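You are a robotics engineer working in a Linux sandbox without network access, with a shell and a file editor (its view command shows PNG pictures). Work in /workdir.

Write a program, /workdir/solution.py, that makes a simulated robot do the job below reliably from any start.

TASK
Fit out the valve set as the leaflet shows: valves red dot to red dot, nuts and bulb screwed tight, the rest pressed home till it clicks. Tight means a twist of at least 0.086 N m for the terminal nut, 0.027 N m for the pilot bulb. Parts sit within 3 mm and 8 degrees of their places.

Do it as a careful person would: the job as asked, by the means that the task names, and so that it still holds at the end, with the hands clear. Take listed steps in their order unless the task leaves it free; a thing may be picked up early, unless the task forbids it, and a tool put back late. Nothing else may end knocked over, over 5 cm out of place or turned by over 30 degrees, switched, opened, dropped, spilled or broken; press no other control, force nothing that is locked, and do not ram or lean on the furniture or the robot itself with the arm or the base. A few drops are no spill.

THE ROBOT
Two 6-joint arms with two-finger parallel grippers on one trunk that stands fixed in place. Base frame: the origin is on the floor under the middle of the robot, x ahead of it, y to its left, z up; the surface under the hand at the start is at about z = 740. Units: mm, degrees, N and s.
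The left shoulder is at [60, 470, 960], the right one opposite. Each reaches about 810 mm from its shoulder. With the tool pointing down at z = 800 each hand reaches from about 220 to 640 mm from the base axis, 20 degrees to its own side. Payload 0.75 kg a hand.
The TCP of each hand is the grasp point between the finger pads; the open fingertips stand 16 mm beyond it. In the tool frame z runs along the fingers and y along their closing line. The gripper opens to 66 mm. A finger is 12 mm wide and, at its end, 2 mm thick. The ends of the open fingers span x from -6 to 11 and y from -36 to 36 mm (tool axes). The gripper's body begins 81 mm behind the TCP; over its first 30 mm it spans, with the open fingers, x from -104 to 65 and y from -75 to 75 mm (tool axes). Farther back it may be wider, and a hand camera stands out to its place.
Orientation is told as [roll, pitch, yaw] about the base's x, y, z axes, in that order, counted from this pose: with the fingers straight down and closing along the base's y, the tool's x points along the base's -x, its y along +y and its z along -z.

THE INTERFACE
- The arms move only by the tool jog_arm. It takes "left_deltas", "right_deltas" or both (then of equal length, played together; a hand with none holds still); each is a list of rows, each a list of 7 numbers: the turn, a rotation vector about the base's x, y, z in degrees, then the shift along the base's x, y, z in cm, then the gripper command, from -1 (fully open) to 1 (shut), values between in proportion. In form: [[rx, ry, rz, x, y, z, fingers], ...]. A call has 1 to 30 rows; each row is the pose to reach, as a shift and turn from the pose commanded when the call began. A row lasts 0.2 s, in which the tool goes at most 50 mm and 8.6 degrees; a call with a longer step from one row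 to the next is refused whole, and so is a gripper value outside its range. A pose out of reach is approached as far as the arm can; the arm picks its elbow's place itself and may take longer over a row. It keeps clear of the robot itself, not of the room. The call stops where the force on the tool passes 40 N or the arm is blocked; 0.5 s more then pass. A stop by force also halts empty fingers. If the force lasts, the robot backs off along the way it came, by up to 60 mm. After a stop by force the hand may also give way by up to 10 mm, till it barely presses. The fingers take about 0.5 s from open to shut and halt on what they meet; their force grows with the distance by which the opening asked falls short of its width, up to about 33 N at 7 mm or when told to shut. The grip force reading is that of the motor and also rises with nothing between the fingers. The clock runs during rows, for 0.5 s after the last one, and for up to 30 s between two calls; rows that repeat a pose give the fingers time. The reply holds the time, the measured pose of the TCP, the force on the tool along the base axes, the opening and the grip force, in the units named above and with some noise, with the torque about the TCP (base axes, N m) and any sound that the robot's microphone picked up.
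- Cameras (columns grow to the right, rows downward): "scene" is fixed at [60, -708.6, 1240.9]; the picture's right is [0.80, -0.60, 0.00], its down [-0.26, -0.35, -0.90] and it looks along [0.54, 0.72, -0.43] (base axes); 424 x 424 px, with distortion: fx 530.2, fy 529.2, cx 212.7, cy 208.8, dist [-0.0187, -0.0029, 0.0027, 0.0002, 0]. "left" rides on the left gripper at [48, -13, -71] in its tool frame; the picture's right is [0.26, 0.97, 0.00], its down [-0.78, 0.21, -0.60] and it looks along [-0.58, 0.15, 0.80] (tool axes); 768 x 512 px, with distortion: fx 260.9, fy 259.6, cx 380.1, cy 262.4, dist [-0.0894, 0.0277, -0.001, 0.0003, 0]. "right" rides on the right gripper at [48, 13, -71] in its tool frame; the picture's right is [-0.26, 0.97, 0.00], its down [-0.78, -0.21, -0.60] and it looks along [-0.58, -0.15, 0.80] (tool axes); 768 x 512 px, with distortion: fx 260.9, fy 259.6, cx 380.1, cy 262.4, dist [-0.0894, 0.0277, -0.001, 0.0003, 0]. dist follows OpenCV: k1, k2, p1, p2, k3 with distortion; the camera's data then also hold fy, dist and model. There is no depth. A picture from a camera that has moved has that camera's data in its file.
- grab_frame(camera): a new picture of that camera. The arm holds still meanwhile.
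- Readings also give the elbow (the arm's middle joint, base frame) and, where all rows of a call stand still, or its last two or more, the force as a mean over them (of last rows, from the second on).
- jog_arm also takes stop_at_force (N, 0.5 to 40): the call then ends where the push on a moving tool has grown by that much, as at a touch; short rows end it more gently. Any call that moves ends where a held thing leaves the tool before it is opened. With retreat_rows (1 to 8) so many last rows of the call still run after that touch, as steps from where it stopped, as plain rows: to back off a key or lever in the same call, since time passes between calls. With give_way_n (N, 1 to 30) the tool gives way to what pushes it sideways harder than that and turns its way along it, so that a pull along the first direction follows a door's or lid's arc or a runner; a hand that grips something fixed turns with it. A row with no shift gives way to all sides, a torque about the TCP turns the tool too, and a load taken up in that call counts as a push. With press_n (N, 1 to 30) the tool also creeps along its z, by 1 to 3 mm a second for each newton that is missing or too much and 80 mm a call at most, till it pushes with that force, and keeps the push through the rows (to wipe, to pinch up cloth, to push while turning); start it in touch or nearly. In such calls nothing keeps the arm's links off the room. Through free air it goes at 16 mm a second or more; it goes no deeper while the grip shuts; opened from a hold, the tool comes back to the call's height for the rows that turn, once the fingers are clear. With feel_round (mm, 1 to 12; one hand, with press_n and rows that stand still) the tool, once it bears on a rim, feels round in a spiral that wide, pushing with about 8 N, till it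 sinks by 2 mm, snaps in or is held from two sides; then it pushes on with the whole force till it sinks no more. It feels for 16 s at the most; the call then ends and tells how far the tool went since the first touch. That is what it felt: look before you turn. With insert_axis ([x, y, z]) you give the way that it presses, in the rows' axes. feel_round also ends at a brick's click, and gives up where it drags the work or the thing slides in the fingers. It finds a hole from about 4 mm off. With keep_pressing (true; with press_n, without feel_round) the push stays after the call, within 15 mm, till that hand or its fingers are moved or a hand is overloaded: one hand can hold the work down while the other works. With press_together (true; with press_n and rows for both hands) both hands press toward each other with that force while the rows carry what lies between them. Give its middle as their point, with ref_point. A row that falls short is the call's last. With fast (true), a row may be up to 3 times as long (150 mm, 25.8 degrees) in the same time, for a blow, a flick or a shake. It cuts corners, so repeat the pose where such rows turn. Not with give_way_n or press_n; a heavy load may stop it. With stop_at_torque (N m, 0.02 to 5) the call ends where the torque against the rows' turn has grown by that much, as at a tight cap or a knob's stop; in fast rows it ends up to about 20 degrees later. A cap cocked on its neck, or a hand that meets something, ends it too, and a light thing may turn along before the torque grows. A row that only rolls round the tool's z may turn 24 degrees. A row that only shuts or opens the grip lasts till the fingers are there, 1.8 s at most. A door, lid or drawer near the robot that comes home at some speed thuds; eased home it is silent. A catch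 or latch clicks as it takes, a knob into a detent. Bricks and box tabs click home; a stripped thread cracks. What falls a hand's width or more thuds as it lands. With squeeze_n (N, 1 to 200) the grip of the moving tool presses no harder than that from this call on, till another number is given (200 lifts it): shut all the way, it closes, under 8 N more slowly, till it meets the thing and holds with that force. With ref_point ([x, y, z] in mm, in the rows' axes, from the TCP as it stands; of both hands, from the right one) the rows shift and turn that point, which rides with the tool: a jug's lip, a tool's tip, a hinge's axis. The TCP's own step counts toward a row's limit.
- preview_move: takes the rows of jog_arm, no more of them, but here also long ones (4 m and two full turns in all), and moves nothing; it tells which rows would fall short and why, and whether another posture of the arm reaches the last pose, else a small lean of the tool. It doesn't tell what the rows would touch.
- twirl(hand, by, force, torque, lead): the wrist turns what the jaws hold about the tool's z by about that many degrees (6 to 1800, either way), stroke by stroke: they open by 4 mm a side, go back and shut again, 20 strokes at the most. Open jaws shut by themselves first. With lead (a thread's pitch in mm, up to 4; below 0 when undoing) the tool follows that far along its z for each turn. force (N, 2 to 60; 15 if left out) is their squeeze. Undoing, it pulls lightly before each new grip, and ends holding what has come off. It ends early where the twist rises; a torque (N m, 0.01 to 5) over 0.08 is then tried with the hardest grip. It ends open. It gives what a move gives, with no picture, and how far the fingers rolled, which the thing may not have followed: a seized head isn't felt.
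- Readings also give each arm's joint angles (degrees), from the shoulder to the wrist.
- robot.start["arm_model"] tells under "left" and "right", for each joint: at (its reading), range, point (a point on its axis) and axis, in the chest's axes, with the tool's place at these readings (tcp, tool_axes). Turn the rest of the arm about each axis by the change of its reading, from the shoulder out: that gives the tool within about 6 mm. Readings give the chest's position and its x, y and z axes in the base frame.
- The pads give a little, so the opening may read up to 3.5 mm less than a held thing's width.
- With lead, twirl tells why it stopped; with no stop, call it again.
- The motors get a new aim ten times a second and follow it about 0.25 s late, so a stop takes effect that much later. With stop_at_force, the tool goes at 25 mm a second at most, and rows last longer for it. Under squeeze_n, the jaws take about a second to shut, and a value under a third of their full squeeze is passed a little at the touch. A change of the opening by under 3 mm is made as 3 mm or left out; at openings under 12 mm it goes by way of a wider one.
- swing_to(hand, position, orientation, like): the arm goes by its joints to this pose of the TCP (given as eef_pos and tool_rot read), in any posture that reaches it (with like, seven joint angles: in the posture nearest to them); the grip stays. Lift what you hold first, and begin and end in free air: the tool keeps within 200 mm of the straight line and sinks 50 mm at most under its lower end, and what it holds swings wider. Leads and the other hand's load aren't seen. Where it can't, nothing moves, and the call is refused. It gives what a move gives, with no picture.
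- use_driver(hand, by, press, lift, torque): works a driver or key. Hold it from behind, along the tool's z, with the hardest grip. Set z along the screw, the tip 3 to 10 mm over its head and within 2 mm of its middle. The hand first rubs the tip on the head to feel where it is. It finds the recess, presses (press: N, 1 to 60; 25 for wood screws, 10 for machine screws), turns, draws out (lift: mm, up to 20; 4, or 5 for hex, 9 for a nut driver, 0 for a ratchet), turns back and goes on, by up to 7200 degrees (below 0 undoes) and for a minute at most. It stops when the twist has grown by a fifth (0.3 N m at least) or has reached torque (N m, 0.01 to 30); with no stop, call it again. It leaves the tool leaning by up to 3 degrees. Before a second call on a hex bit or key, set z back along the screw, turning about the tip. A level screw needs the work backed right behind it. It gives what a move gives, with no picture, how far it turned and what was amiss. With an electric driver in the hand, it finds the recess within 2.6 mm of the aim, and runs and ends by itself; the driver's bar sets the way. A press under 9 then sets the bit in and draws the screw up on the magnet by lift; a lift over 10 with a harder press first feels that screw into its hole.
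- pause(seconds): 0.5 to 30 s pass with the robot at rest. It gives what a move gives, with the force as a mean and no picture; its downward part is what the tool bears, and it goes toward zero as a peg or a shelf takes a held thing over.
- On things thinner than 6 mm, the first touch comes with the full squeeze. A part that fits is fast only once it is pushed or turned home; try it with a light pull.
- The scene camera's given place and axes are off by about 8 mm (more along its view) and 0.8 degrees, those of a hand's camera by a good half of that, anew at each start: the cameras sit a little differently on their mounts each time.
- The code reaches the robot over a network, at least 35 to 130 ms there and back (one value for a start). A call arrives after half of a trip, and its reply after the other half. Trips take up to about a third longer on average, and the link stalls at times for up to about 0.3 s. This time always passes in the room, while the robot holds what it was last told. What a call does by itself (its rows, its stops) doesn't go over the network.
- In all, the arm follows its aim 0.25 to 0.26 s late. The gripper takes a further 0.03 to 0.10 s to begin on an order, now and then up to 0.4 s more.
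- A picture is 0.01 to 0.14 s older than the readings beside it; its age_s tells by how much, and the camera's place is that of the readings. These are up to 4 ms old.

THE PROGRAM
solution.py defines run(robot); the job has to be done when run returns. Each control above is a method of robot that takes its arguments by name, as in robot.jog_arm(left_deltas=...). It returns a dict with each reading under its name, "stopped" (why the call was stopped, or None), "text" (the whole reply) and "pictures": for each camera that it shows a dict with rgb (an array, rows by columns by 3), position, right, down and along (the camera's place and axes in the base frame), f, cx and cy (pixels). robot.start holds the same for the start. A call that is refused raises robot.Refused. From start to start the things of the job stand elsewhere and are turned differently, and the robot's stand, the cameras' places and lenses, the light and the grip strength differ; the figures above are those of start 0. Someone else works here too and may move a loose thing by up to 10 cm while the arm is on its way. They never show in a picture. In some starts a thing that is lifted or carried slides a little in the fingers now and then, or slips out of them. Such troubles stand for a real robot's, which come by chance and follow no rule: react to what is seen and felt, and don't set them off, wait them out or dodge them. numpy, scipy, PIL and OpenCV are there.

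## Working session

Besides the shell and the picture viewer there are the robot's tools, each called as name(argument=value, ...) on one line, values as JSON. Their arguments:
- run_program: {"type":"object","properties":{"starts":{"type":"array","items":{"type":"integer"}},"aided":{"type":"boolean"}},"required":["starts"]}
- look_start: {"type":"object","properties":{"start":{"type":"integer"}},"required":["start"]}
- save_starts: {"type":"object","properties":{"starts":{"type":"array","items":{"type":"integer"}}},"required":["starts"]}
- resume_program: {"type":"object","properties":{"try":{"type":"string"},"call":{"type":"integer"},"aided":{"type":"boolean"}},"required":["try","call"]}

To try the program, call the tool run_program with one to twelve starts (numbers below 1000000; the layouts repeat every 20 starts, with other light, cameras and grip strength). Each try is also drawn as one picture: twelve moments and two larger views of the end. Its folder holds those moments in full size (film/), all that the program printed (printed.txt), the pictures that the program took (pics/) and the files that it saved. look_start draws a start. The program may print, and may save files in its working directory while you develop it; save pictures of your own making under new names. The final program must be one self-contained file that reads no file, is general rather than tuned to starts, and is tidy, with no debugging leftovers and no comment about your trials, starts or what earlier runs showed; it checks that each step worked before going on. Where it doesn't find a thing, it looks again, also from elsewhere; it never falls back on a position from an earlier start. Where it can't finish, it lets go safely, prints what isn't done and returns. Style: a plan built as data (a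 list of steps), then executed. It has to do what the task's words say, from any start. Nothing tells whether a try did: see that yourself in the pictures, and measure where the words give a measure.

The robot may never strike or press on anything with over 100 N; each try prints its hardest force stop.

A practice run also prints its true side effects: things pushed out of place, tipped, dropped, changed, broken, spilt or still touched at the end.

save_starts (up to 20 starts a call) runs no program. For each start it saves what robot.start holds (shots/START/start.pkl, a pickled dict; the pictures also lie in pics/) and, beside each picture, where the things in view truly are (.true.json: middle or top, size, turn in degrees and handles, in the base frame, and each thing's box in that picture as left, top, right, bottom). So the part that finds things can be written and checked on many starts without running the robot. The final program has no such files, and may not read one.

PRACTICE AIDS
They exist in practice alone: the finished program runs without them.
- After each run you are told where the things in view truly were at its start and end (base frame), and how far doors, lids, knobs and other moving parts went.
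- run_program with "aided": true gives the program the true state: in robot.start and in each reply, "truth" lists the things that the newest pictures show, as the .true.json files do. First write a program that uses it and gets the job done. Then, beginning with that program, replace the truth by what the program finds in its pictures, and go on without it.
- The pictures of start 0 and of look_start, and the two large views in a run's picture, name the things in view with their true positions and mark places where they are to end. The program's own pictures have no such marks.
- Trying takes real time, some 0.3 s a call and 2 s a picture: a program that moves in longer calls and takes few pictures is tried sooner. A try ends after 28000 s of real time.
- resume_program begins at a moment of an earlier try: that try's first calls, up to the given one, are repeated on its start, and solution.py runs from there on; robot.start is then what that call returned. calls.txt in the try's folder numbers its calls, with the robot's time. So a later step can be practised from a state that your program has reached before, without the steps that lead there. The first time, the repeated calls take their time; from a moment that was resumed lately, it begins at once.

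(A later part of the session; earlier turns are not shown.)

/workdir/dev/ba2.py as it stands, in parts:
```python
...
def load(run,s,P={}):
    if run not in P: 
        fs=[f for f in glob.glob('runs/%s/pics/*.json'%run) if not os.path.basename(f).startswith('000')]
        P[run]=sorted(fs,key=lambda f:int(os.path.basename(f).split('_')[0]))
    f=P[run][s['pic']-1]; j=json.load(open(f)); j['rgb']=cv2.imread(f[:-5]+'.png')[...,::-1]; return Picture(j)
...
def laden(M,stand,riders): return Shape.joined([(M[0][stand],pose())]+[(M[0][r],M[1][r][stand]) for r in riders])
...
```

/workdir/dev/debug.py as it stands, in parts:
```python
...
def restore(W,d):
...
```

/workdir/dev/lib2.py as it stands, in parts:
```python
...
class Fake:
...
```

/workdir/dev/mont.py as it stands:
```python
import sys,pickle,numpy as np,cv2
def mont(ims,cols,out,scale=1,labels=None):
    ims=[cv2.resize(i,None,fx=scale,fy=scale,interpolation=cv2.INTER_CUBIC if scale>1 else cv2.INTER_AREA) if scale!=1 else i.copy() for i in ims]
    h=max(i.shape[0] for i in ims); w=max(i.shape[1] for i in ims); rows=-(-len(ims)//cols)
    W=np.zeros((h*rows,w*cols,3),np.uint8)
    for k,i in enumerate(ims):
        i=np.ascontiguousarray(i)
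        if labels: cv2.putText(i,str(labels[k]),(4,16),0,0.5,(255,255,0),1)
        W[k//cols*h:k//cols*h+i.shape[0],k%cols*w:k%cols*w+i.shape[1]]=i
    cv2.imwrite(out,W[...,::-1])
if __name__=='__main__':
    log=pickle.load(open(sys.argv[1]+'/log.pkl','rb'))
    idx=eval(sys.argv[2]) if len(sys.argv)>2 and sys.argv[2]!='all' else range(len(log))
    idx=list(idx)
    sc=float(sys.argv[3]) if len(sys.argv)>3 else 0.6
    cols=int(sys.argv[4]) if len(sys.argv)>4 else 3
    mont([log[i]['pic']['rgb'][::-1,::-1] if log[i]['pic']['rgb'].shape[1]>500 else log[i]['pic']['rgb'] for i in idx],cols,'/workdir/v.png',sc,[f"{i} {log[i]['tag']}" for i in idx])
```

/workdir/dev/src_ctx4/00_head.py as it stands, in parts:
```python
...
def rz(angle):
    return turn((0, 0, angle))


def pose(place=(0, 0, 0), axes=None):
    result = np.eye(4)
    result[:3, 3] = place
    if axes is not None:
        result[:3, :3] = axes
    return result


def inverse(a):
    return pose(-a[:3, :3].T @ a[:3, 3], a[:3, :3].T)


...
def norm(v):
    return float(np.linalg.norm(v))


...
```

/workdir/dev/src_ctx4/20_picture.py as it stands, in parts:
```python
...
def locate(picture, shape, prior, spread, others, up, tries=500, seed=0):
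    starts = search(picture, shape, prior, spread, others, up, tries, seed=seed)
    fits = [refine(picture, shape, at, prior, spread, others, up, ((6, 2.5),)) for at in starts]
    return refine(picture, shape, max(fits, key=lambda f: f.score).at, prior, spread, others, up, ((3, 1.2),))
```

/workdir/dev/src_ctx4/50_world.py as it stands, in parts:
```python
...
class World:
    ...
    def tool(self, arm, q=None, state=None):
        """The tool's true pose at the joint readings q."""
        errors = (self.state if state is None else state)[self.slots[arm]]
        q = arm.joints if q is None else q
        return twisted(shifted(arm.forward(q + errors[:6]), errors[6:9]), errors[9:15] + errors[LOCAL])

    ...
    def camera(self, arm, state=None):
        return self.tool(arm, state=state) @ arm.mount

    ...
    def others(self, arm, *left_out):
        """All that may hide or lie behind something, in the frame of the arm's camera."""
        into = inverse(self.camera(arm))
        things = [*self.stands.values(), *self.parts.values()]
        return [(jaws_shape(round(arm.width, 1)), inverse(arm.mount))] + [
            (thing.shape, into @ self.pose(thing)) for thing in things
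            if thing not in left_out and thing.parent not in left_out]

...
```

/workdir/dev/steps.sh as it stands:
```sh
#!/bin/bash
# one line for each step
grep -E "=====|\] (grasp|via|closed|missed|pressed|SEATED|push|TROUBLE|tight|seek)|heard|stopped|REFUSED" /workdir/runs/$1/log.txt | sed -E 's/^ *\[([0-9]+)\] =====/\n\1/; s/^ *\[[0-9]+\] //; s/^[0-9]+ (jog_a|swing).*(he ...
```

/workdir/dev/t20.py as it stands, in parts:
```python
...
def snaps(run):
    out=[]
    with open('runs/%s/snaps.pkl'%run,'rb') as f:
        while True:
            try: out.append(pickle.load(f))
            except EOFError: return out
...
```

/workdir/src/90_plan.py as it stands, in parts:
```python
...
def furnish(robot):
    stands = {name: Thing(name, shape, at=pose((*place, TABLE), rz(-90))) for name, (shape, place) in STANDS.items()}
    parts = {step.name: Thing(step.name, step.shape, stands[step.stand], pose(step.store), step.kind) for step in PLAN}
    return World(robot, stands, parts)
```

View /workdir/start0/pics/000_scene.png

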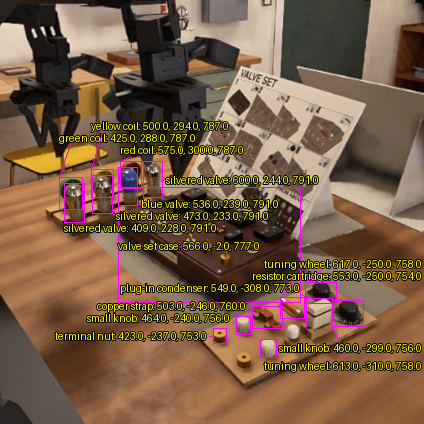

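```bash
cd /workdir; grep -n -E "=====|glide|STATE|missed|\] part" runs/014_start34/log.txt | awk '/=====/{n++} n==3||n==4||n==6||n==11||n==14' | sed -E 's/ +/ /g; s/ q \[.*//' | cut -c1-150 | head -150
```

```text
269: [177] ===== copper strap
274: [180] part copper strap sup 0.44 n 191 score 16.62 [-0.27 0. -0.09 -0.09 0.13 -0.17]
275: [180] part copper strap sup 0.42 n 191 score 15.62 [-0.33 -0.02 -0.21 -0.15 0.28 -0.12]
277: [181] glide err [ 0.4 -1.19 0.3 ] rot [-0.22 -0.02 0.03]
279: [182] part copper strap sup 0.45 n 179 score 16.57 [-0.31 0.11 -0.34 -0.11 0.07 0.03]
280: [182] part copper strap sup 0.48 n 175 score 16.69 [-1.15 0.24 -1.44 -0.2 0.38 0.22]
282: [183] glide err [-0.56 -1.34 -1. ] rot [-0.48 0.23 -0. ]
284: [184] glide err [ 0.08 0.34 -0.75] rot [ 0.04 -0.09 0.28]
288: [186] glide err [-0.09 0.01 -0.63] rot [-0.06 -0.04 0.25]
290: [187] part copper strap sup 0.61 n 140 score 24.27 [-1.53 0.16 -1.15 0.02 1.87 0.39]
293: [189] part copper strap sup 0.50 n 146 score 19.81 [-0.21 -0.08 -0.27 -0.61 0.63 0.25]
295: [190] glide err [ 0.52 0.86 -0.44] rot [0.02 0.1 0.09]
297: [191] part copper strap sup 0.53 n 151 score 21.79 [ 0.42 -0.11 0.93 -0.32 -1.51 -0.46]
299: [192] glide err [-0.11 1.06 0.38] rot [-0.09 -0.1 0.06]
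301: [193] glide err [-0.03 1.45 0.71] rot [ 0.34 -0.21 0.04]
302: [193] STATE [-1.56 -0.01 9.01] tilt [ 0.34 -0.2 ] yaw 0.04
304: [194] glide err [-0.41 1.26 1.2 ] rot [ 0.3 -0.15 0.13]
305: [194] STATE [-1.35 -0.39 6. ] tilt [ 0.31 -0.14] yaw 0.13
307: [195] glide err [-0.2 1.45 0.88] rot [ 0.22 -0.13 0.13]
308: [195] STATE [-1.52 -0.19 2.18] tilt [ 0.22 -0.12] yaw 0.13
310: [196] glide err [0.03 1.56 0.88] rot [ 0.21 -0.28 0.13]
311: [196] STATE [-1.62 0.08 -0.12] tilt [ 0.21 -0.27] yaw 0.13
315: [199] glide err [0.5 0. 1.07] rot [ 0.11 -0.34 -0.06]
317: [200] part copper strap sup 0.47 n 128 score 14.10 [-1.13 0.27 -2.76 -0.41 -0.22 -0.1 ]
319: [200] ===== left nut
324: [203] part left nut sup 0.64 n 73 score 18.27 [ 0.05 -0.05 -0.11 -0.06 -0.03 -0. ]
326: [204] glide err [0.61 0.55 0.29] rot [ 0.28 -0.3 0.11]
328: [205] part left nut sup 0.51 n 78 score 13.75 [-0.03 0.11 -0.08 -0.09 -0.09 -0. ]
330: [206] glide err [ 0.21 0.45 -0.08] rot [-0.02 0.2 0.18]
334: [208] glide err [ 0.59 0.62 -0.4 ] rot [-0.1 0.07 0.07]
336: [209] part left nut sup 0.55 n 69 score 15.89 [-0.88 -0.38 -0.81 -0.43 1.11 0.03]
338: [210] glide err [-0.07 0.78 0.18] rot [0.07 0.07 0.13]
341: [212] part left nut sup 0.56 n 68 score 17.33 [-0.19 -0.03 -0.04 -0.11 1.05 -0. ]
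343: [213] glide err [-0.24 -0.4 -1.41] rot [-0.18 0.02 0.29]
345: [214] part left nut sup 0.51 n 70 score 15.11 [ 0.1 0. 0.11 0.22 -0.12 -0. ]
347: [215] glide err [-0.59 -0.68 -2.05] rot [-0.64 0.03 0.31]
349: [216] glide err [0.36 1.02 1.2 ] rot [ 0.02 -0.34 0.18]
350: [216] STATE [-1.05 0.48 8.01] tilt [ 0.03 -0.34] yaw 0.18
352: [217] glide err [-1.01 1.46 1. ] rot [0.08 0.04 0.08]
353: [217] STATE [-1.47 -1.05 4.29] tilt [0.08 0.04] yaw 0.08
355: [218] glide err [-0.9 1.46 5.2 ] rot [0.1 0.01 0.08]
356: [218] STATE [-1.47 -0.94 4.19] tilt [0.1 0.02] yaw 0.08
357: [218] STATE [-1.47 -0.94 4.19] tilt [0.1 0.02] yaw 0.08
363: [223] part left nut sup 0.70 n 74 score 23.78 [-0.34 0.04 4.52 0.16 -0.05 0. ]
376: [232] part left nut sup 0.68 n 74 score 23.22 [-0.27 0.07 4.25 0.22 -0.21 -0. ]
389: [241] part left nut sup 0.70 n 75 score 24.34 [-0.42 0.06 3.63 0.33 0.23 -0. ]
402: [250] part left nut sup 0.70 n 74 score 24.39 [-0.38 0.08 3.54 0.23 -0.02 -0. ]
415: [259] part left nut sup 0.69 n 74 score 23.59 [-0.43 -0.03 3.05 0.21 -0.25 -0. ]
428: [268] part left nut sup 0.68 n 73 score 23.17 [-0.37 -0.12 2.82 0.12 0.06 0. ]
441: [277] part left nut sup 0.70 n 74 score 24.86 [-0.24 -0.03 2.58 0. 0.08 -0. ]
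454: [286] part left nut sup 0.68 n 72 score 23.35 [-0.17 -0.05 2.46 0.03 0.14 -0. ]
467: [295] part left nut sup 0.68 n 72 score 23.53 [-0.24 0.07 1.96 0.34 -0.06 -0. ]
480: [304] part left nut sup 0.69 n 71 score 23.89 [-0.27 0.07 1.57 0.44 0.1 -0. ]
493: [313] part left nut sup 0.68 n 71 score 23.23 [-0.29 0.08 1.25 0.24 0.26 -0. ]
506: [322] part left nut sup 0.68 n 74 score 23.74 [-0.2 -0. 1.2 0.08 0.12 0. ]
519: [331] part left nut sup 0.68 n 74 score 23.76 [-0.35 0.23 0.52 -0.04 0.23 0. ]
532: [340] part left nut sup 0.67 n 74 score 23.50 [-0.33 0.18 0.19 0.05 -0.01 -0. ]
545: [349] part left nut sup 0.67 n 74 score 23.19 [-0.51 0.21 -0.27 0.21 0.29 -0. ]
558: [358] part left nut sup 0.65 n 74 score 22.56 [-0.07 -0.05 0.05 0.52 0.03 0. ]
632: [419] part left nut sup 0.67 n 74 score 23.25 [-0.08 -0.16 0.18 0.32 0.11 -0. ]
635: [420] glide err [-0.16 0.19 0.52] rot [ 0.08 -0.34 0.16]
637: [421] part left nut sup 0.75 n 69 score 26.53 [-0.24 -0.2 0.28 -0.05 0.63 0. ]
945: [606] ===== left knob
950: [609] part left knob sup 0.50 n 103 score 12.98 [-0. -0.31 0.08 0.06 -0.08 0. ]
952: [610] glide err [ 1.08 -0.9 0.35] rot [-0.12 -0.07 -0.07]
954: [611] part left knob sup 0.41 n 93 score 8.46 [ 0.06 0.13 -0.04 0.09 -0.17 0. ]
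955: [611] part left knob sup 0.42 n 93 score 8.75 [ 0.1 0.22 -0.1 0.2 -0.43 0. ]
957: [612] glide err [-0.07 -0.52 -0.58] rot [-0.02 0.13 -0.1 ]
961: [614] glide err [ 0.92 -0.19 0.2 ] rot [-0.1 -0.13 0.02]
963: [615] part left knob sup 0.40 n 89 score 9.03 [ 0.16 -0.01 0.14 0.78 0.86 0.01]
964: [615] part left knob sup 0.40 n 89 score 9.08 [ 0.23 -0.13 0.42 0.99 1.08 0.01]
966: [616] glide err [-0.07 0.54 0.71] rot [ 0.19 -0.13 0.06]
969: [618] glide err [-1.84 0.74 -0.52] rot [-0.32 0.12 0.24]
971: [619] part left knob sup 0.59 n 89 score 18.52 [-0.08 -0.02 -0.22 -0.4 -0.1 -0. ]
973: [620] glide err [-0.62 0.51 0.11] rot [-0.1 0.25 0.24]
975: [621] part left knob sup 0.60 n 89 score 19.39 [-0.11 0.16 -0.09 0.27 0.21 0. ]
977: [622] glide err [-1.05 -0.3 -1.39] rot [-0.06 0.13 0.16]
979: [623] glide err [-0.41 0.02 1.61] rot [0.02 0.07 0.14]
980: [623] STATE [-0.02 -0.44 10.61] tilt [0.02 0.07] yaw 0.14
982: [624] glide err [-0.07 0.41 1.12] rot [ 0.27 -0.12 0.12]
983: [624] STATE [-0.51 -0.04 6.62] tilt [ 0.27 -0.12] yaw 0.12
985: [625] glide err [0.23 0.32 0.9 ] rot [0.04 0.05 0.11]
986: [625] STATE [-0.34 0.2 2.9 ] tilt [0.04 0.05] yaw 0.11
988: [626] glide err [0.65 1.1 1.61] rot [ 0.28 -0.18 0.09]
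989: [626] STATE [-1.22 0.69 0.62] tilt [ 0.29 -0.17] yaw 0.09
1001: [631] STATE [-0.55 0.76 -0.8 ] tilt [ 0.09 -0.08] yaw -0.02
1006: [634] glide err [-0.5 0.58 -0.87] rot [-0.08 0.31 -0.01]
1008: [635] part left knob sup 0.71 n 103 score 26.56 [ 0.15 -0.09 0.36 1.26 0.3 -0. ]
1286: [758] ===== green coil
1289: [759] glide err [-0.55 -0.14 1.06] rot [-0.03 0.1 -0.05]
1295: [763] part green coil sup 0.37 n 166 score 10.06 [ 0.37 -0.2 0.72 0. -0.02 -0.96]
1296: [763] part green coil sup 0.41 n 167 score 10.85 [ 0.65 -0.64 1.76 -0.05 -0.08 -0.83]
1298: [764] glide err [ 1.4 -0.22 0.72] rot [-0.19 0.11 0. ]
1301: [765] part green coil sup 0.42 n 167 score 13.03 [ 0.11 -0.65 0.81 -0.05 -0.15 0.44]
1302: [765] part green coil sup 0.46 n 161 score 15.20 [ 0.18 -0.84 1.29 -0.06 -0.12 0.42]
1304: [766] glide err [ 0.95 -0.7 0.01] rot [-0.02 0.1 -0.13]
1306: [767] glide err [ 0.95 -0.89 0.84] rot [-0.27 -0.06 0.08]
1310: [769] glide err [-0.34 -0.53 -0.05] rot [-0.25 0.03 0.01]
1313: [770] part green coil sup 0.46 n 106 score 12.85 [-1.54 0.24 -1.78 0.12 0.9 0.06]
1314: [770] part green coil sup 0.43 n 96 score 10.99 [-1.71 -1. 2.45 0.51 2.34 -0.49]
1316: [771] glide err [-1.01 0.78 -0.25] rot [ 0.07 -0.06 0.16]
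1319: [773] glide err [-0.39 -0.54 -0.49] rot [-0.29 -0.07 -0.27]
1321: [774] part green coil sup 0.40 n 168 score 12.60 [ 0.03 0.26 -0.91 0.16 -0.2 -0.29]
1322: [774] part green coil sup 0.41 n 166 score 13.00 [ 0.09 0.27 -0.96 0.14 -0.26 -0.29]
1324: [775] glide err [-1.14 -0.19 -2.42] rot [ 0.21 0.44 -0.07]
1326: [776] part green coil sup 0.39 n 172 score 11.71 [ 0.56 0.08 0.49 0.23 -0.44 0.15]
1327: [776] part green coil sup 0.38 n 176 score 11.82 [ 0.53 0.08 0.52 0.25 -0.41 0.17]
1329: [777] glide err [-1.21 0.03 -0.69] rot [0. 0.12 0.1 ]
1331: [778] glide err [-0.15 -0.66 0.42] rot [-0.1 -0.04 -0.09]
1332: [778] STATE [ 0.79 -0.07 8.92] tilt [-0.1 -0.04] yaw -0.09
1334: [779] glide err [ 0.23 -0.66 -0.88] rot [-0.16 -0.21 -0. ]
1335: [779] STATE [0.87 0.53 4.12] tilt [-0.16 -0.21] yaw -0.00
1337: [780] glide err [ 0.12 -0.47 0.73] rot [-0.18 -0.26 -0.03]
1338: [780] STATE [0.69 0.48 2.22] tilt [-0.17 -0.26] yaw -0.03
1340: [781] glide err [ 0.22 -0.36 1. ] rot [ 0.01 -0.08 0.01]
1341: [781] STATE [ 0.34 0.34 -0. ] tilt [ 0.01 -0.08] yaw 0.01
1349: [784] STATE [-0.75 -0.13 -1.32] tilt [0.16 0.11] yaw 0.06
1354: [787] glide err [-0.36 1.07 -1.09] rot [0.2 0.15 0.37]
1356: [788] part green coil sup 0.46 n 81 score 12.39 [-0.29 -0.11 2. 1.21 0.91 1.45]
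1497: [846] ===== third valve
1502: [849] glide err [ 0.35 -1.16 -0.12] rot [-0.27 0.18 0.1 ]
1504: [850] part third valve sup 0.39 n 160 score 12.50 [ 0.01 -0.28 -0.37 -0.08 0.01 -0.53]
1505: [850] part third valve sup 0.39 n 159 score 12.23 [ 0.22 -0.21 -0.58 -0.19 -0. -0.93]
1507: [851] glide err [-0.1 -0.97 0.7 ] rot [0.11 0.08 0.02]
1510: [852] part third valve sup 0.39 n 198 score 13.02 [-0.06 -0.51 0.1 -0.24 -0.18 0.17]
1511: [852] part third valve sup 0.38 n 198 score 12.68 [-0.1 -0.58 -0.02 -0.5 -0.16 0.56]
1513: [853] glide err [-0.78 -0.83 -0.17] rot [ 0.07 0.31 -0.07]
1515: [854] glide err [ 0.14 0.53 -1.17] rot [0.17 0.12 0.21]
1519: [856] glide err [ 0.09 -0.33 1.41] rot [-0.09 0.2 -0.17]
1521: [857] part third valve sup 0.41 n 223 score 14.59 [-0.13 0.4 0.79 0.51 0.35 0.28]
1522: [857] part third valve sup 0.41 n 223 score 14.82 [-0.18 0.36 0.73 0.33 0.56 0.27]
1524: [858] glide err [0.4 3.49 0.99] rot [ 0.17 -0.02 0.33]
1527: [860] glide err [-0.96 -0.36 0.38] rot [ 0.2 0.21 -0.05]
1529: [861] part third valve sup 0.47 n 210 score 19.60 [ 0.43 0.18 -0.14 0.08 -0.57 0.24]
1530: [861] part third valve sup 0.47 n 210 score 19.64 [ 0.43 0.18 -0.15 0.05 -0.58 0.29]
1532: [862] glide err [-1.48 -0.19 -1.87] rot [ 0.03 0.27 -0.11]
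1534: [863] part third valve sup 0.46 n 212 score 18.61 [-0.08 -0.09 -0.1 -0.33 0.14 0.32]
1535: [863] part third valve sup 0.46 n 213 score 18.62 [-0.08 -0.09 -0.11 -0.34 0.14 0.36]
1537: [864] glide err [-0.6 -0.15 -1.42] rot [0.14 0.22 0.11]
1539: [865] glide err [ 0.42 -1.04 3.88] rot [-0.26 -0.15 0.11]
1540: [865] STATE [ 1.34 0.63 12.9 ] tilt [-0.26 -0.15] yaw 0.11
1541: [865] missed [ 1.15 0.51 12.9 ]
1543: [866] glide err [-0.75 0.37 -1.6 ] rot [0.2 0.44 0.02]
1545: [867] glide err [0.94 0.14 1.27] rot [-0.15 -0.02 0.19]
1546: [867] STATE [ 0.01 0.98 10.28] tilt [-0.15 -0.03] yaw 0.19
1548: [868] glide err [1.02 0.29 3.15] rot [-0.16 -0.09 0.34]
1549: [868] STATE [-0.14 1.13 8.66] tilt [-0.16 -0.09] yaw 0.34
1561: [873] STATE [-0.48 -1.71 0.78] tilt [0.17 0.44] yaw 0.32
1566: [876] glide err [-0.26 0.9 -0.19] rot [0.05 0.11 0.18]
1568: [877] part third valve sup 0.45 n 189 score 14.53 [-0.54 0.69 1.64 2.06 0.67 -1.13]
```

```bash
cd /workdir; for r in 014_start34 014_start37 014_start23; do dev/steps.sh $r 230; done; cat dev/t23.py | head -50; cat dev/lib2.py
```

```text
 16 resistor right 4.9 32.0 0 closed 40.8 p10:5.8 p14:4.5 p18:4.2 p22:4.1 <snap> p26:0.6 pressed [0.3 0.8 0.6] snap SEATED 0.7 [-0.0 0.1 0.9 -0.1 -0.8 1.0]
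42 pilot bulb right 0.2 4.0 90 closed 14.7 SEATED 0.2 [-0.2 -0.0 -1.3 0.3 -0.5 -0. ]
177 copper strap right 2.4 8.0 0 closed 10.8 SEATED 0.4 [-1.1 0.2 -2.7 -0.4 -0.2 -0.1 ]
200 left nut right 3.1 4.0 70 closed 17.4 SEATED 0.7 [-0.2 -0.2 0.2 -0.0 0.6 0. ]
421 right nut right 3.5 4.0 70 closed 17.4 m m m m m SEATED 0.8 [ 0.1 -0.4 0.3 -0.8 -0.0 0. ]
606 left knob right 1.9 16.0 0 closed 19.2 p10:0.6 p14:0.6 p18:0.5 p22:0.4 p26:0.3 <snap> p30:-0.8 pressed [-0.5 0.7 -0.8 ] snap SEATED 0.7 [ 0.1 -0.0 0.3 1.2 0.3 -0. ]
635 right knob right 1.4 8.0 0 closed 19.2 p10:1.3 p14:1.1 p18:1.0 p22:0.9 <snap> p26:-0.3 pressed [-0.2 0.3 -0.3] snap SEATED 0.6 [ 0.2 -0.2 0.5 1.2 -0.1 0. ]
665 left wheel right 4.8 40.0 0 closed 27.0 p10:9.4 p14:2.0 p18:1.1 p22:1.0 p26:1.0 p30:0.9 <snap> pressed [-0.5 0.4 0.3] snap SEATED 0.3 [-0.0 -0.2 -0.0 -0. -0.3 0. ]
698 right wheel right 1.8 28.0 0 closed 27.3 p10:1.6 p14:1.3 p18:1.2 p22:1.2 <snap> p26:0.0 pressed [-0.6 0.3 0. ] snap SEATED 0.3 [-0.0 -0.2 0.1 0.2 0.2 -0. ]
729 condenser right 0.7 16.0 0 closed 14.7 p10:7.3 p14:0.1 p18:-0.8 p22:-0.9 p26:-1.0 <snap> p30:-1.8 pressed [ 0.0 1.8 -1.8] snap SEATED 0.7 [-0.1 0.8 -0.7 1.4 -0.0 -0.6]
758 green coil left 0.9 16.0 0 closed 14.1 p10:-0.0 p14:-0.3 p18:-0.4 <snap> p22:-1.3 pressed [-0.6 -0.0 -1.3] snap SEATED 0.4 [-0.2 -0.1 2. 1.2 0.9 1.4]
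788 yellow coil left 2.7 28.0 0 closed 14.1 p10:2.6 p14:2.5 p18:2.4 <snap> p22:1.5 pressed [ 0.2 -1.1 1.5] snap SEATED 0.4 [ 0.1 -0.3 8.9 4.1 0.8 0.5]
816 red coil left 0.2 8.0 0 closed 14.1 p10:1.7 p14:1.5 p18:1.4 p22:1.4 p26:1.0 <snap> p30:0.1 pressed [ 0.7 -0.4 0.1] snap SEATED 0.4 [-0.1 -0.0 1.3 0.1 1.0 -0.6]
846 third valve left 5.8 48.0 0 closed 38.4 m p10:8.6 p14:6.8 p18:5.4 p22:4.6 p26:4.1 <snap> p30:0.7 pressed [-0.3 -1.3 0.7] snap SEATED 0.4 [-0.5 0.6 1.6 2.0 0.6 -1.1]
877 second valve left 4.1 28.0 0 closed 38.4 p10:8.4 p14:5.8 p18:4.9 <snap> p22:0.8 pressed [-1.4 -0.1 0.8] snap SEATED 0.4 [ 0.2 1.1 0.6 1.0 -1.2 -0.5 ]
905 blue valve via table left 0.0 closed 36.9 right 0.8 20.0 0 closed 38.4 p10:8.3 p14:6.5 p18:5.5 p22:4.5 p26:0.9 <snap> p30:-8.6 pressed [ 1.6 -2.5 -8.6] snap SEATED 0.5 [0.1 1.7 1.6 3.5 1.3 1.4 ]
955 first valve left 0.8 20.0 0 closed 37.5 p10:8.4 p14:6.5 p18:4.9 p22:4.3 <snap> p26:0.2 pressed [-0.9 0.3 0.2] snap SEATED 0.3 [ 0.8 -0.1 -1.2 -0.4 -0.9 0.2] 

 16 resistor right 7.6 44.0 0 closed 40.7 p10:4.6 p14:4.1 p18:2.9 p22:2.6 p26:2.5 p30:2.3 <snap> pressed [ 1.4 1.3 -1.1 ] snap SEATED 0.6 [ 1.0 0.2 0.4 -0.3 -0.0 -1.1]
45 pilot bulb right 3.7 32.0 90 closed 15.1 m m m m m m m m m m m m m m m m m m m m m 

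 16 resistor right 5.0 32.0 0 closed 40.8 p10:5.8 p14:3.9 p18:3.5 <snap> p22:0.5 pressed [1.0 0.4 0.5] snap SEATED 0.6 [ 1.2 -0.0 0.8 0.0 1.9 2.1]
41 pilot bulb right 0.1 4.0 90 closed 14.7 SEATED 0.4 [-0.4 0.0 -2.5 -0.1 -0.4 -0. ]
168 copper strap right 2.3 8.0 0 closed 10.8 m SEATED 0.5 [-0.0 0.1 0.8 -1.8 -1.1 -0.5]
194 left nut right 3.0 4.0 70 closed 17.4 SEATED 0.7 [-0.3 -0.0 0.1 0.4 1.4 0. ]
442 right nut right 3.4 4.0 70 closed 17.4 m m m m m m m m SEATED 0.8 [-0.2 -0.0 0.3 0.2 1.0 0. ]
639 left knob right 2.0 16.0 0 closed 19.5 p10:1.1 p14:0.6 p18:0.6 <snap> p22:-0.6 pressed [ 0.3 -0.6 -0.6] snap SEATED 0.6 [ 0.2 -0.1 0.4 0.7 0.3 -0. ]
667 right knob right 1.4 8.0 0 closed 19.2 p10:1.3 p14:0.8 <snap> p18:-0.2 pressed [ 0.1 -0.9 -0.2] snap SEATED 0.6 [ 0.1 -0.2 0.6 0.3 0.1 -0. ]
696 left wheel right 5.5 40.0 0 closed 27.0 p10:0.8 p14:0.5 p18:0.3 p22:0.2 p26:-0.0 <snap> p30:-0.8 pressed [-0.6 -0.4 -0.8] snap SEATED 0.3 [-0.0 0.0 0.1 0.1 0.3 -0. ]
730 right wheel right 2.0 28.0 0 closed 27.3 p10:1.3 p14:0.5 p18:0.2 <snap> p22:-0.4 pressed [-0.1 -0.9 -0.4] snap SEATED 0.3 [-0.1 -0.1 -0.1 0.2 0.2 -0. ]
760 condenser right 0.7 16.0 0 closed 14.7 p10:0.2 p14:-1.1 p18:-1.4 <snap> p22:-2.4 pressed [-0.8 1.0 -2.4 ] snap SEATED 0.7 [-0.0 1.0 -1.0 1.2 -0.1 -0.2]
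789 green coil left 1.5 20.0 0 closed 14.1 p10:3.0 p14:2.9 <snap> p18:2.2 pressed [-0.1 -1.2 2.2] snap SEATED 0.5 [-0.5 -0.2 2.0 0.9 1.1 1.7]
817 yellow coil left 4.1 32.0 0 closed 14.1 p10:8.4 p14:8.3 p18:8.1 p22:8.1 p26:4.8 p30:4.7 <snap> pressed [ 0.4 -3.4 2.9] snap SEATED 0.5 [-0.0 -0.0 1.5 1.0 -0.3 0.0]
847 red coil left 0.5 12.0 0 closed 14.1 <stopped in row 4 (left hand): the held thing left the tool> 

# first look after the pick, and later looks, with the present models: depth that the size gives against the depth from the pick
from ba2 import *
W=furnish(Fake()); F=Fitter(W); R={}; note=lambda *a:0
import lib2; lib2.note=note
for run in('014_start34','014_start22','014_start23','014_start28','014_start37','015_start22','015_start28','015_start37'):
    S=snaps(run)
    for st in PLAN:
        h=[s for s in S if s['part']==st.name and s['why']=='look_at_held'][:3]; si=[s for s in S if s['part']==st.name and s['why']=='sight']
        if len(h)<3 or len(si)!=2: continue
        part=W.parts[st.name]; restore(W,h[0]); old=part.at.copy(); row=[]
        for s in h:
            restore(W,s); arm=W.arms[s['side']]; part.at=old; pic=load(run,s)
            mid=st.kind.top/2*UP; ray=unit(carry(old,mid)-arm.mount[:3,3]); into=adjoint(inverse(part.at)@pose(FINGERTIPS-2*UP))
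            sp=np.c_[into@np.diag([.7,.4,.7,1,3,1]),np.r_[old[:3,:3].T@ray*3,0,0,0]]
            sup,at=F.fit_part(arm,pic,part,sp); d=carry(inverse(W.tool(arm))@at,mid)-carry(old,mid); row+=[d@ray,sup]
        R.setdefault(st.name.split()[-1],[]).append(row)
for k,v in R.items():
    v=np.array(v); print(k,'ray',v[:,::2].mean(0),'sd',v[:,::2].std(0),'sd of change',(v[:,2::2]-v[:,:1]).std(),'sup',v[:,1::2].mean(0),v[:,1::2].min(0),len(v))
import glob,pickle,sys,os,time,json
os.chdir('/workdir'); sys.path.insert(0,'/workdir/dev')
for _f in sorted(glob.glob('src/*.py'))+['dev/debug.py']: exec(compile(open(_f).read(),_f,'exec'))
from mont import mont
class Fake:
    def __init__(s,n=0): s.start=pickle.load(open('shots/%d/start.pkl'%n,'rb'))
```

```bash
cd /workdir; for r in 014_start34 014_start23; do grep -E "=====|EXP|\] stroke|HEIGHT" runs/$r/log.txt | awk '/=====/{n++} n==2||n==4' | sed -E 's/ +/ /g' | cut -c1-130 | grep -v -E "stroke (1[0-9]|2[0-4]) " ; done
```

```text
 [42] ===== pilot bulb
 [66] HEIGHT 0 0.93
 [68] stroke 0 tz 0.06 e6 -0.33 z -0.75 w 15.00
 [72] stroke 1 tz 0.06 e6 -0.13 z -0.64 w 15.00
 [75] HEIGHT 2 -0.04
 [77] stroke 2 tz 0.05 e6 -0.74 z -0.55 w 15.00
 [81] stroke 3 tz 0.06 e6 -0.52 z -1.35 w 15.00
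 [84] HEIGHT 4 -1.01
 [86] stroke 4 tz 0.08 e6 -0.59 z -0.79 w 15.00
 [90] stroke 5 tz 0.05 e6 -0.47 z -1.30 w 15.00
 [93] HEIGHT 6 -1.89
 [95] stroke 6 tz 0.15 e6 -0.43 z -1.23 w 15.00
 [99] stroke 7 tz 0.08 e6 -0.50 z -0.91 w 14.70
 [102] HEIGHT 8 -2.43
 [105] EXP 0 {} tz [0.03 0.02 0.04] e6 -0.59 turned -89.79 w 25.80 False 
 [109] EXP 0 {} tz [0.08 0.06 0.08] e6 -0.29 turned -89.82 w 25.80 False 
 [113] EXP 0 {} tz [0.02 0.05 0.05] e6 -0.71 turned -89.70 w 25.80 False 
 [118] EXP 8 {} tz [0.16 0.09 0.06] e6 -0.24 turned -89.84 w 15.00 False 
 [124] EXP 8 {} tz [0.11 0.13 0.09] e6 -0.24 turned -89.84 w 14.70 False 
 [130] EXP 12 {} tz [0.13 0.12 0.11] e6 -0.23 turned -89.93 w 14.70 False 
 [136] EXP 12 {} tz [0.13 0.07 0.1 ] e6 -0.51 turned -89.80 w 14.70 False 
 [142] EXP 18 {} tz [0.19 0.19 0.16] e6 -0.50 turned -89.80 w 14.40 False 
 [148] EXP 18 {} tz [0.17 0.17 0.16] e6 -0.64 turned -89.53 w 14.40 False 
 [154] EXP 24 {} tz [0.19 0.17 0.16] e6 -0.59 turned -89.60 w 14.40 False 
 [160] EXP 24 {} tz [0.2 0.14 0.16] e6 -0.64 turned -89.53 w 14.40 False 
 [166] EXP 200 {} tz [0.31 0.27 0.21] e6 -0.67 turned -89.45 w 14.40 False 
 [172] EXP 200 {} tz [0.3 0.25 0.14] e6 -0.59 turned -89.70 w 14.40 False 
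 [175] HEIGHT -2.40
 [200] ===== left nut
 [223] HEIGHT 0 4.52
 [225] stroke 0 tz 0.07 e6 -0.57 z -0.59 w 17.40
 [229] stroke 1 tz 0.05 e6 -0.66 z -0.48 w 17.40
 [232] HEIGHT 2 4.25
 [234] stroke 2 tz 0.05 e6 -0.49 z -0.45 w 17.40
 [238] stroke 3 tz 0.04 e6 -0.64 z -0.55 w 17.40
 [241] HEIGHT 4 3.63
 [243] stroke 4 tz 0.06 e6 -0.47 z -0.72 w 17.40
 [247] stroke 5 tz 0.05 e6 -0.47 z -1.13 w 17.70
 [250] HEIGHT 6 3.54
 [252] stroke 6 tz 0.08 e6 -0.75 z -1.01 w 17.40
 [256] stroke 7 tz 0.05 e6 -0.67 z -0.71 w 17.70
 [259] HEIGHT 8 3.05
 [261] stroke 8 tz 0.04 e6 -0.43 z -1.07 w 17.40
 [265] stroke 9 tz 0.07 e6 -0.68 z -0.57 w 17.40
 [268] HEIGHT 10 2.82
 [277] HEIGHT 12 2.58
 [286] HEIGHT 14 2.46
 [295] HEIGHT 16 1.96
 [304] HEIGHT 18 1.57
 [313] HEIGHT 20 1.25
 [322] HEIGHT 22 1.20
 [331] HEIGHT 24 0.52
 [337] stroke 25 tz 0.11 e6 -0.78 z -1.15 w 17.70
 [340] HEIGHT 26 0.19
 [342] stroke 26 tz 0.06 e6 -0.19 z -1.17 w 17.40
 [346] stroke 27 tz 0.07 e6 -0.62 z -1.26 w 17.70
 [349] HEIGHT 28 -0.27
 [351] stroke 28 tz 0.07 e6 -0.62 z -1.31 w 17.10
 [355] stroke 29 tz 0.22 e6 -1.00 z -0.40 w 17.40
 [358] HEIGHT 30 0.05
 [361] EXP 0 {} tz [0.01 0.05 0.07] e6 -0.12 turned -70.06 w 28.50 False 
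 [365] EXP 0 {} tz [0.05 0.04 0.07] e6 -0.25 turned -69.97 w 28.50 False 
 [369] EXP 0 {} tz [0.05 0.04 0.05] e6 -0.25 turned -69.96 w 28.50 False 
 [374] EXP 12 {} tz [0.11 0.08 0.12] e6 -0.52 turned -69.73 w 18.00 False 
 [380] EXP 12 {} tz [0.1 0.08 0.11] e6 -0.35 turned -69.95 w 18.00 False 
 [386] EXP 18 {} tz [0.18 0.12 0.13] e6 -0.33 turned -69.75 w 17.70 False 
 [392] EXP 18 {} tz [0.16 0.12 0.09] e6 -0.30 turned -69.79 w 17.70 False 
 [398] EXP 24 {} tz [0.16 0.15 0.1 ] e6 -0.42 turned -69.66 w 17.70 False 
 [404] EXP 24 {} tz [0.17 0.1 0.1 ] e6 -0.30 turned -69.75 w 17.70 False 
 [410] EXP 200 {} tz [0.59 0.52 0.58] e6 -1.04 turned -68.89 w 21.30 False 
 [416] EXP 200 {} tz [0.22 0.18 0.15] e6 -0.54 turned -69.56 w 17.40 False 
 [419] HEIGHT 0.18
 [41] ===== pilot bulb
 [66] HEIGHT 0 0.44
 [68] stroke 0 tz 0.06 e6 -0.34 z -0.66 w 15.00
 [72] stroke 1 tz 0.10 e6 -0.41 z -1.51 w 15.00
 [75] HEIGHT 2 -0.35
 [77] stroke 2 tz 0.07 e6 -0.41 z -0.40 w 15.00
 [81] stroke 3 tz 0.05 e6 -0.21 z -1.70 w 15.00
 [84] HEIGHT 4 -1.00
 [86] stroke 4 tz 0.02 e6 -0.12 z -1.54 w 15.00
 [90] stroke 5 tz 0.06 e6 -0.08 z -1.68 w 15.00
 [93] HEIGHT 6 -2.17
 [96] EXP 0 {} tz [0.09 0.03 0.05] e6 -0.43 turned -89.91 w 26.10 False 
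 [100] EXP 0 {} tz [0.08 0.04 0.06] e6 -0.42 turned -89.89 w 26.10 False 
 [104] EXP 0 {} tz [0.06 0.06 0.05] e6 -0.41 turned -89.90 w 26.10 False 
 [109] EXP 8 {} tz [0.1 0.03 0.04] e6 -0.23 turned -89.88 w 15.00 False 
 [115] EXP 8 {} tz [0.13 0.07 0.08] e6 -0.46 turned -89.72 w 15.00 False 
 [121] EXP 12 {} tz [0.14 0.09 0.12] e6 -0.85 turned -89.41 w 15.00 False 
 [127] EXP 12 {} tz [0.13 0.11 0.04] e6 -0.33 turned -89.80 w 14.70 False 
 [133] EXP 18 {} tz [0.18 0.12 0.16] e6 -0.53 turned -89.53 w 14.70 False 
 [139] EXP 18 {} tz [0.18 0.14 0.12] e6 -0.48 turned -89.61 w 14.70 False 
 [145] EXP 24 {} tz [0.23 0.17 0.15] e6 -0.61 turned -89.52 w 14.40 False 
 [151] EXP 24 {} tz [0.23 0.17 0.17] e6 -0.50 turned -89.61 w 14.40 False 
 [157] EXP 200 {} tz [0.29 0.25 0.2 ] e6 -0.41 turned -89.56 w 14.40 False 
 [163] EXP 200 {} tz [0.32 0.27 0.17] e6 -0.45 turned -89.62 w 14.40 False 
 [166] HEIGHT -2.65
 [194] ===== left nut
 [217] HEIGHT 0 4.87
 [219] stroke 0 tz 0.04 e6 -0.31 z -0.64 w 17.40
 [223] stroke 1 tz 0.01 e6 -0.38 z -0.56 w 17.40
 [226] HEIGHT 2 4.66
 [228] stroke 2 tz 0.10 e6 -0.55 z -0.67 w 17.40
 [232] stroke 3 tz 0.02 e6 -0.47 z 0.04 w 17.40
 [235] HEIGHT 4 4.56
 [237] stroke 4 tz 0.04 e6 -0.50 z -1.06 w 17.40
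 [241] stroke 5 tz 0.06 e6 -0.40 z -0.78 w 17.70
 [244] HEIGHT 6 4.16
 [246] stroke 6 tz 0.05 e6 -0.41 z -0.67 w 17.40
 [250] stroke 7 tz 0.07 e6 -0.23 z -0.37 w 17.70
 [253] HEIGHT 8 3.72
 [255] stroke 8 tz 0.07 e6 -0.55 z -0.61 w 17.40
 [259] stroke 9 tz 0.06 e6 -0.56 z -0.24 w 17.40
 [262] HEIGHT 10 3.49
 [271] HEIGHT 12 3.13
 [280] HEIGHT 14 2.91
 [289] HEIGHT 16 2.54
 [298] HEIGHT 18 2.23
 [307] HEIGHT 20 2.04
 [316] HEIGHT 22 1.73
 [325] HEIGHT 24 1.21
 [331] stroke 25 tz 0.04 e6 -0.69 z -0.85 w 17.70
 [334] HEIGHT 26 1.12
 [336] stroke 26 tz 0.05 e6 -0.79 z -0.69 w 17.40
 [340] stroke 27 tz 0.06 e6 -0.34 z -0.71 w 17.40
 [343] HEIGHT 28 0.78
 [345] stroke 28 tz 0.05 e6 -0.29 z -0.94 w 17.40
 [349] stroke 29 tz 0.14 e6 -0.71 z -1.00 w 17.40
 [352] HEIGHT 30 0.40
 [354] stroke 30 tz 0.15 e6 -0.56 z -0.86 w 17.40
 [358] stroke 31 tz 0.20 e6 -0.66 z -0.70 w 17.40
 [361] HEIGHT 32 0.56
 [363] stroke 32 tz 0.18 e6 -0.56 z -0.42 w 17.40
 [367] stroke 33 tz 0.20 e6 -1.01 z -0.72 w 17.40
 [370] HEIGHT 34 0.36
 [372] stroke 34 tz 0.17 e6 -0.72 z -1.09 w 17.40
 [376] stroke 35 tz 0.17 e6 -0.54 z -0.70 w 17.40
 [379] HEIGHT 36 0.37
 [382] EXP 0 {} tz [0.07 0.03 0.05] e6 -0.25 turned -69.93 w 28.50 False 
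 [386] EXP 0 {} tz [0.03 0.06 0.06] e6 -0.34 turned -69.84 w 28.50 False 
 [390] EXP 0 {} tz [0.08 0.04 0.07] e6 -0.43 turned -69.73 w 28.50 False 
 [395] EXP 12 {} tz [0.13 0.11 0.14] e6 -0.39 turned -69.69 w 17.70 False 
 [401] EXP 12 {} tz [0.12 0.11 0.11] e6 -0.61 turned -69.51 w 17.70 False 
 [407] EXP 18 {} tz [0.09 0.08 0.07] e6 -0.44 turned -69.64 w 17.70 False 
 [413] EXP 18 {} tz [0.13 0.15 0.11] e6 -0.36 turned -69.64 w 17.70 False 
 [419] EXP 24 {} tz [0.21 0.16 0.16] e6 -0.56 turned -69.45 w 17.40 False 
 [425] EXP 24 {} tz [0.19 0.15 0.13] e6 -0.31 turned -69.71 w 17.40 False 
 [431] EXP 200 {} tz [0.2 0.19 0.11] e6 -0.41 turned -69.54 w 17.10 False 
 [437] EXP 200 {} tz [0.19 0.2 0.16] e6 -0.87 turned -69.33 w 17.10 False 
 [440] HEIGHT 0.33
```

```bash
cd /workdir; cat dev/t20.py | head -20; sed -n 1,25p dev/ba2.py; cat > dev/t24.py <<'EOF'
from ba2 import *
import lib2
W=furnish(Fake()); rng=np.random.default_rng(0); R={}
for run in('014_start34','014_start22','014_start28','014_start37','014_start23'):
    S=snaps(run)
    for s in S[::4]:
        restore(W,s); arm=W.arms[s['side']]; part=W.parts[s['part']]; pic=load(run,s)
        stand=part.parent if part.parent in W.stands.values() else min(W.stands.values(),key=lambda t:norm((W.pose(t)-W.tool(arm))[:2,3]))
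        cam=W.camera(arm); shape=W.laden(stand,part); others=W.others(arm,stand); row=[]
        for moved in(0,1):
            a=rng.uniform(0,360); d=rng.uniform(20,100)*moved
            at=inverse(cam)@W.pose(stand)@pose(rz(a)[:,0]*d,rz(rng.uniform(-10,10)*moved))
            f=locate(pic,shape,at,np.diag([5.5,5.5,1,.5,.5,2]) if moved else np.diag([1,1,1,.4,.4,.4]),others,cam[2,:3]); row+=[f.support,f.count]
        R.setdefault(stand.name,[]).append(row)
for k,v in R.items():
    v=np.array(v); print(k,len(v),'true',np.percentile(v[v[:,1]>=60,0],[0,2,10,50]),'moved',np.percentile(v[v[:,3]>=60,2],[10,50,90,98,100]),'few',(v[:,1]<60).mean(),(v[:,3]<60).mean())
EOF
cd dev; time python t24.py
```

```text
from lib2 import *
import re
def snaps(run):
    out=[]
    with open('runs/%s/snaps.pkl'%run,'rb') as f:
        while True:
            try: out.append(pickle.load(f))
            except EOFError: return out
if __name__=='__main__':
  W=furnish(Fake()); F=Fitter(W); rows=[]
  for run in sys.argv[1:]:
    S=snaps(run); log=open('runs/%s/log.txt'%run).read()
    for st in PLAN:
        h=[s for s in S if s['part']==st.name and s['why']=='look_at_held']
        if not h or '===== '+st.name not in log: continue
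        seg=log.split('===== '+st.name)[1].split('=====')[0]
        if 'via table' in seg: continue
        states=[(int(m[0]),np.array(m[1].split(),float)) for m in re.findall(r'\[(\d+)\] STATE \[([^\]]*)\]',re.split(r'\] push|HEIGHT',seg)[0])]
        if not states: continue
        miss=[np.array(m.split(),float)[2] for m in re.findall(r'missed \[([^\]]*)\]',seg)]
# joint fit of model sizes over saved pictures; numbers marked in the model source by a table of (function, text)
from t21 import *
import ast
SRC=open('src/30_models.py').read(); PL=open('src/90_plan.py').read()
def load(run,s,P={}):
    if run not in P: 
        fs=[f for f in glob.glob('runs/%s/pics/*.json'%run) if not os.path.basename(f).startswith('000')]
        P[run]=sorted(fs,key=lambda f:int(os.path.basename(f).split('_')[0]))
    f=P[run][s['pic']-1]; j=json.load(open(f)); j['rgb']=cv2.imread(f[:-5]+'.png')[...,::-1]; return Picture(j)
P0=dict(
 b_x0=-59.9,b_x1=60,b_y0=-121.7,b_y1=127.3,b_hx=34,b_hy=-19,b_hr=11.1,b_hh=17.4,b_cx=32.1,b_cd=7.7,b_cw=4.5,b_cy=31.1,b_cl=23,b_ch=21,b_rx=-25.9,b_rl=19.45,b_ry=30.55,b_rd=7,b_rw=2,b_rh=10.2,b_sd=9.5,b_sx=14,b_sw=4.8,b_sl=2.3,b_sh=19,
 r_x0=-63,r_x1=56.9,r_y=125,r_a=-39.3,r_b=-27.3,r_c=14,r_d=35.7,r_h=18.4,
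 res_r=6.18,res_l=13.9,res_rc=5.81,res_L=21.1,res_z=6,
 bu_rc=4.7,bu_lc=13,bu_R=8,bu_zg=17.2,bu_zt=27,bu_hd=7,bu_seat=0.7,
 st_x=23,st_r=8.13,st_t=1.5,st_a=10,st_h=8.5,st_w=6.25,st_hole=2.73,st_z=16,
 nu_r=9.34,nu_h=11.15,nu_hole=2.66,kn_r=10.35,kn_h1=14.1,kn_r2=8.03,kn_h2=17.3,
 wh_r=24.1,wh_h=1.5,wh_r1=14.43,wh_h1=5.04,wh_r2=14.08,wh_h2=17,wh_r3=12.44,wh_h3=20,
 co_x=8.07,co_y=17.14,co_z0=11,co_z1=44.65,co_b0=35,co_b1=36.6,co_seat=2,
 cl_z=51.6,cl_R=24.76,cl_w=6.58,cl_r=13.33,cl_x=7,cl_y=15.4,cl_z0=11.5,cl_seat=1.5,
 va_r0=14.45,va_z0=12,va_z1=36,va_r1=13.38,va_r2=14.54,va_r3=18.93,va_r4=19.95,va_r5=15.26,va_r6=10.84,va_z6=83.5,va_seat=1,
 c_sock=13,c_vx=19.1,c_vy0=37.8,c_vy1=80,c_cx=8.1,c_cy=17.1,c_chr=11.1,c_chh=2.65,c_br=8.5,c_bh=12.8,c_tr=8,c_th=11.6,c_sr=2.42,c_sh=22.9,c_px=145.2,c_py=90.6,c_ring=4.03,c_s1=21.5,c_s2=13.9,c_wr=8.05,c_wh=1.9,c_clip=10,res_seat=3.7)
def build(P):
    p=type('P',(),P); S={}
    s=Shape().box((p.b_x0,p.b_x1),(p.b_y0,p.b_y1),(0,8),BEECH,gap=4); s.lathe((p.b_hx,p.b_hy),[(p.b_hr,8),(p.b_hr,p.b_hh)],BEECH,[1])
    for side in(-1,1):
board 30 true [0.52 0.53 0.54 0.6 ] moved [0.05 0.08 0.12 0.18 0.2 ] few 0.0 0.03333333333333333
case 77 true [0.43 0.44 0.51 0.54] moved [0.07 0.11 0.21 0.43 0.46] few 0.0 0.0
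rack 6 true [0.36 0.37 0.41 0.49] moved [0.07 0.11 0.17 0.2  0.2 ] few 0.0 0.0
real	0m18.777s
user	0m36.215s
sys	0m0.208s
```

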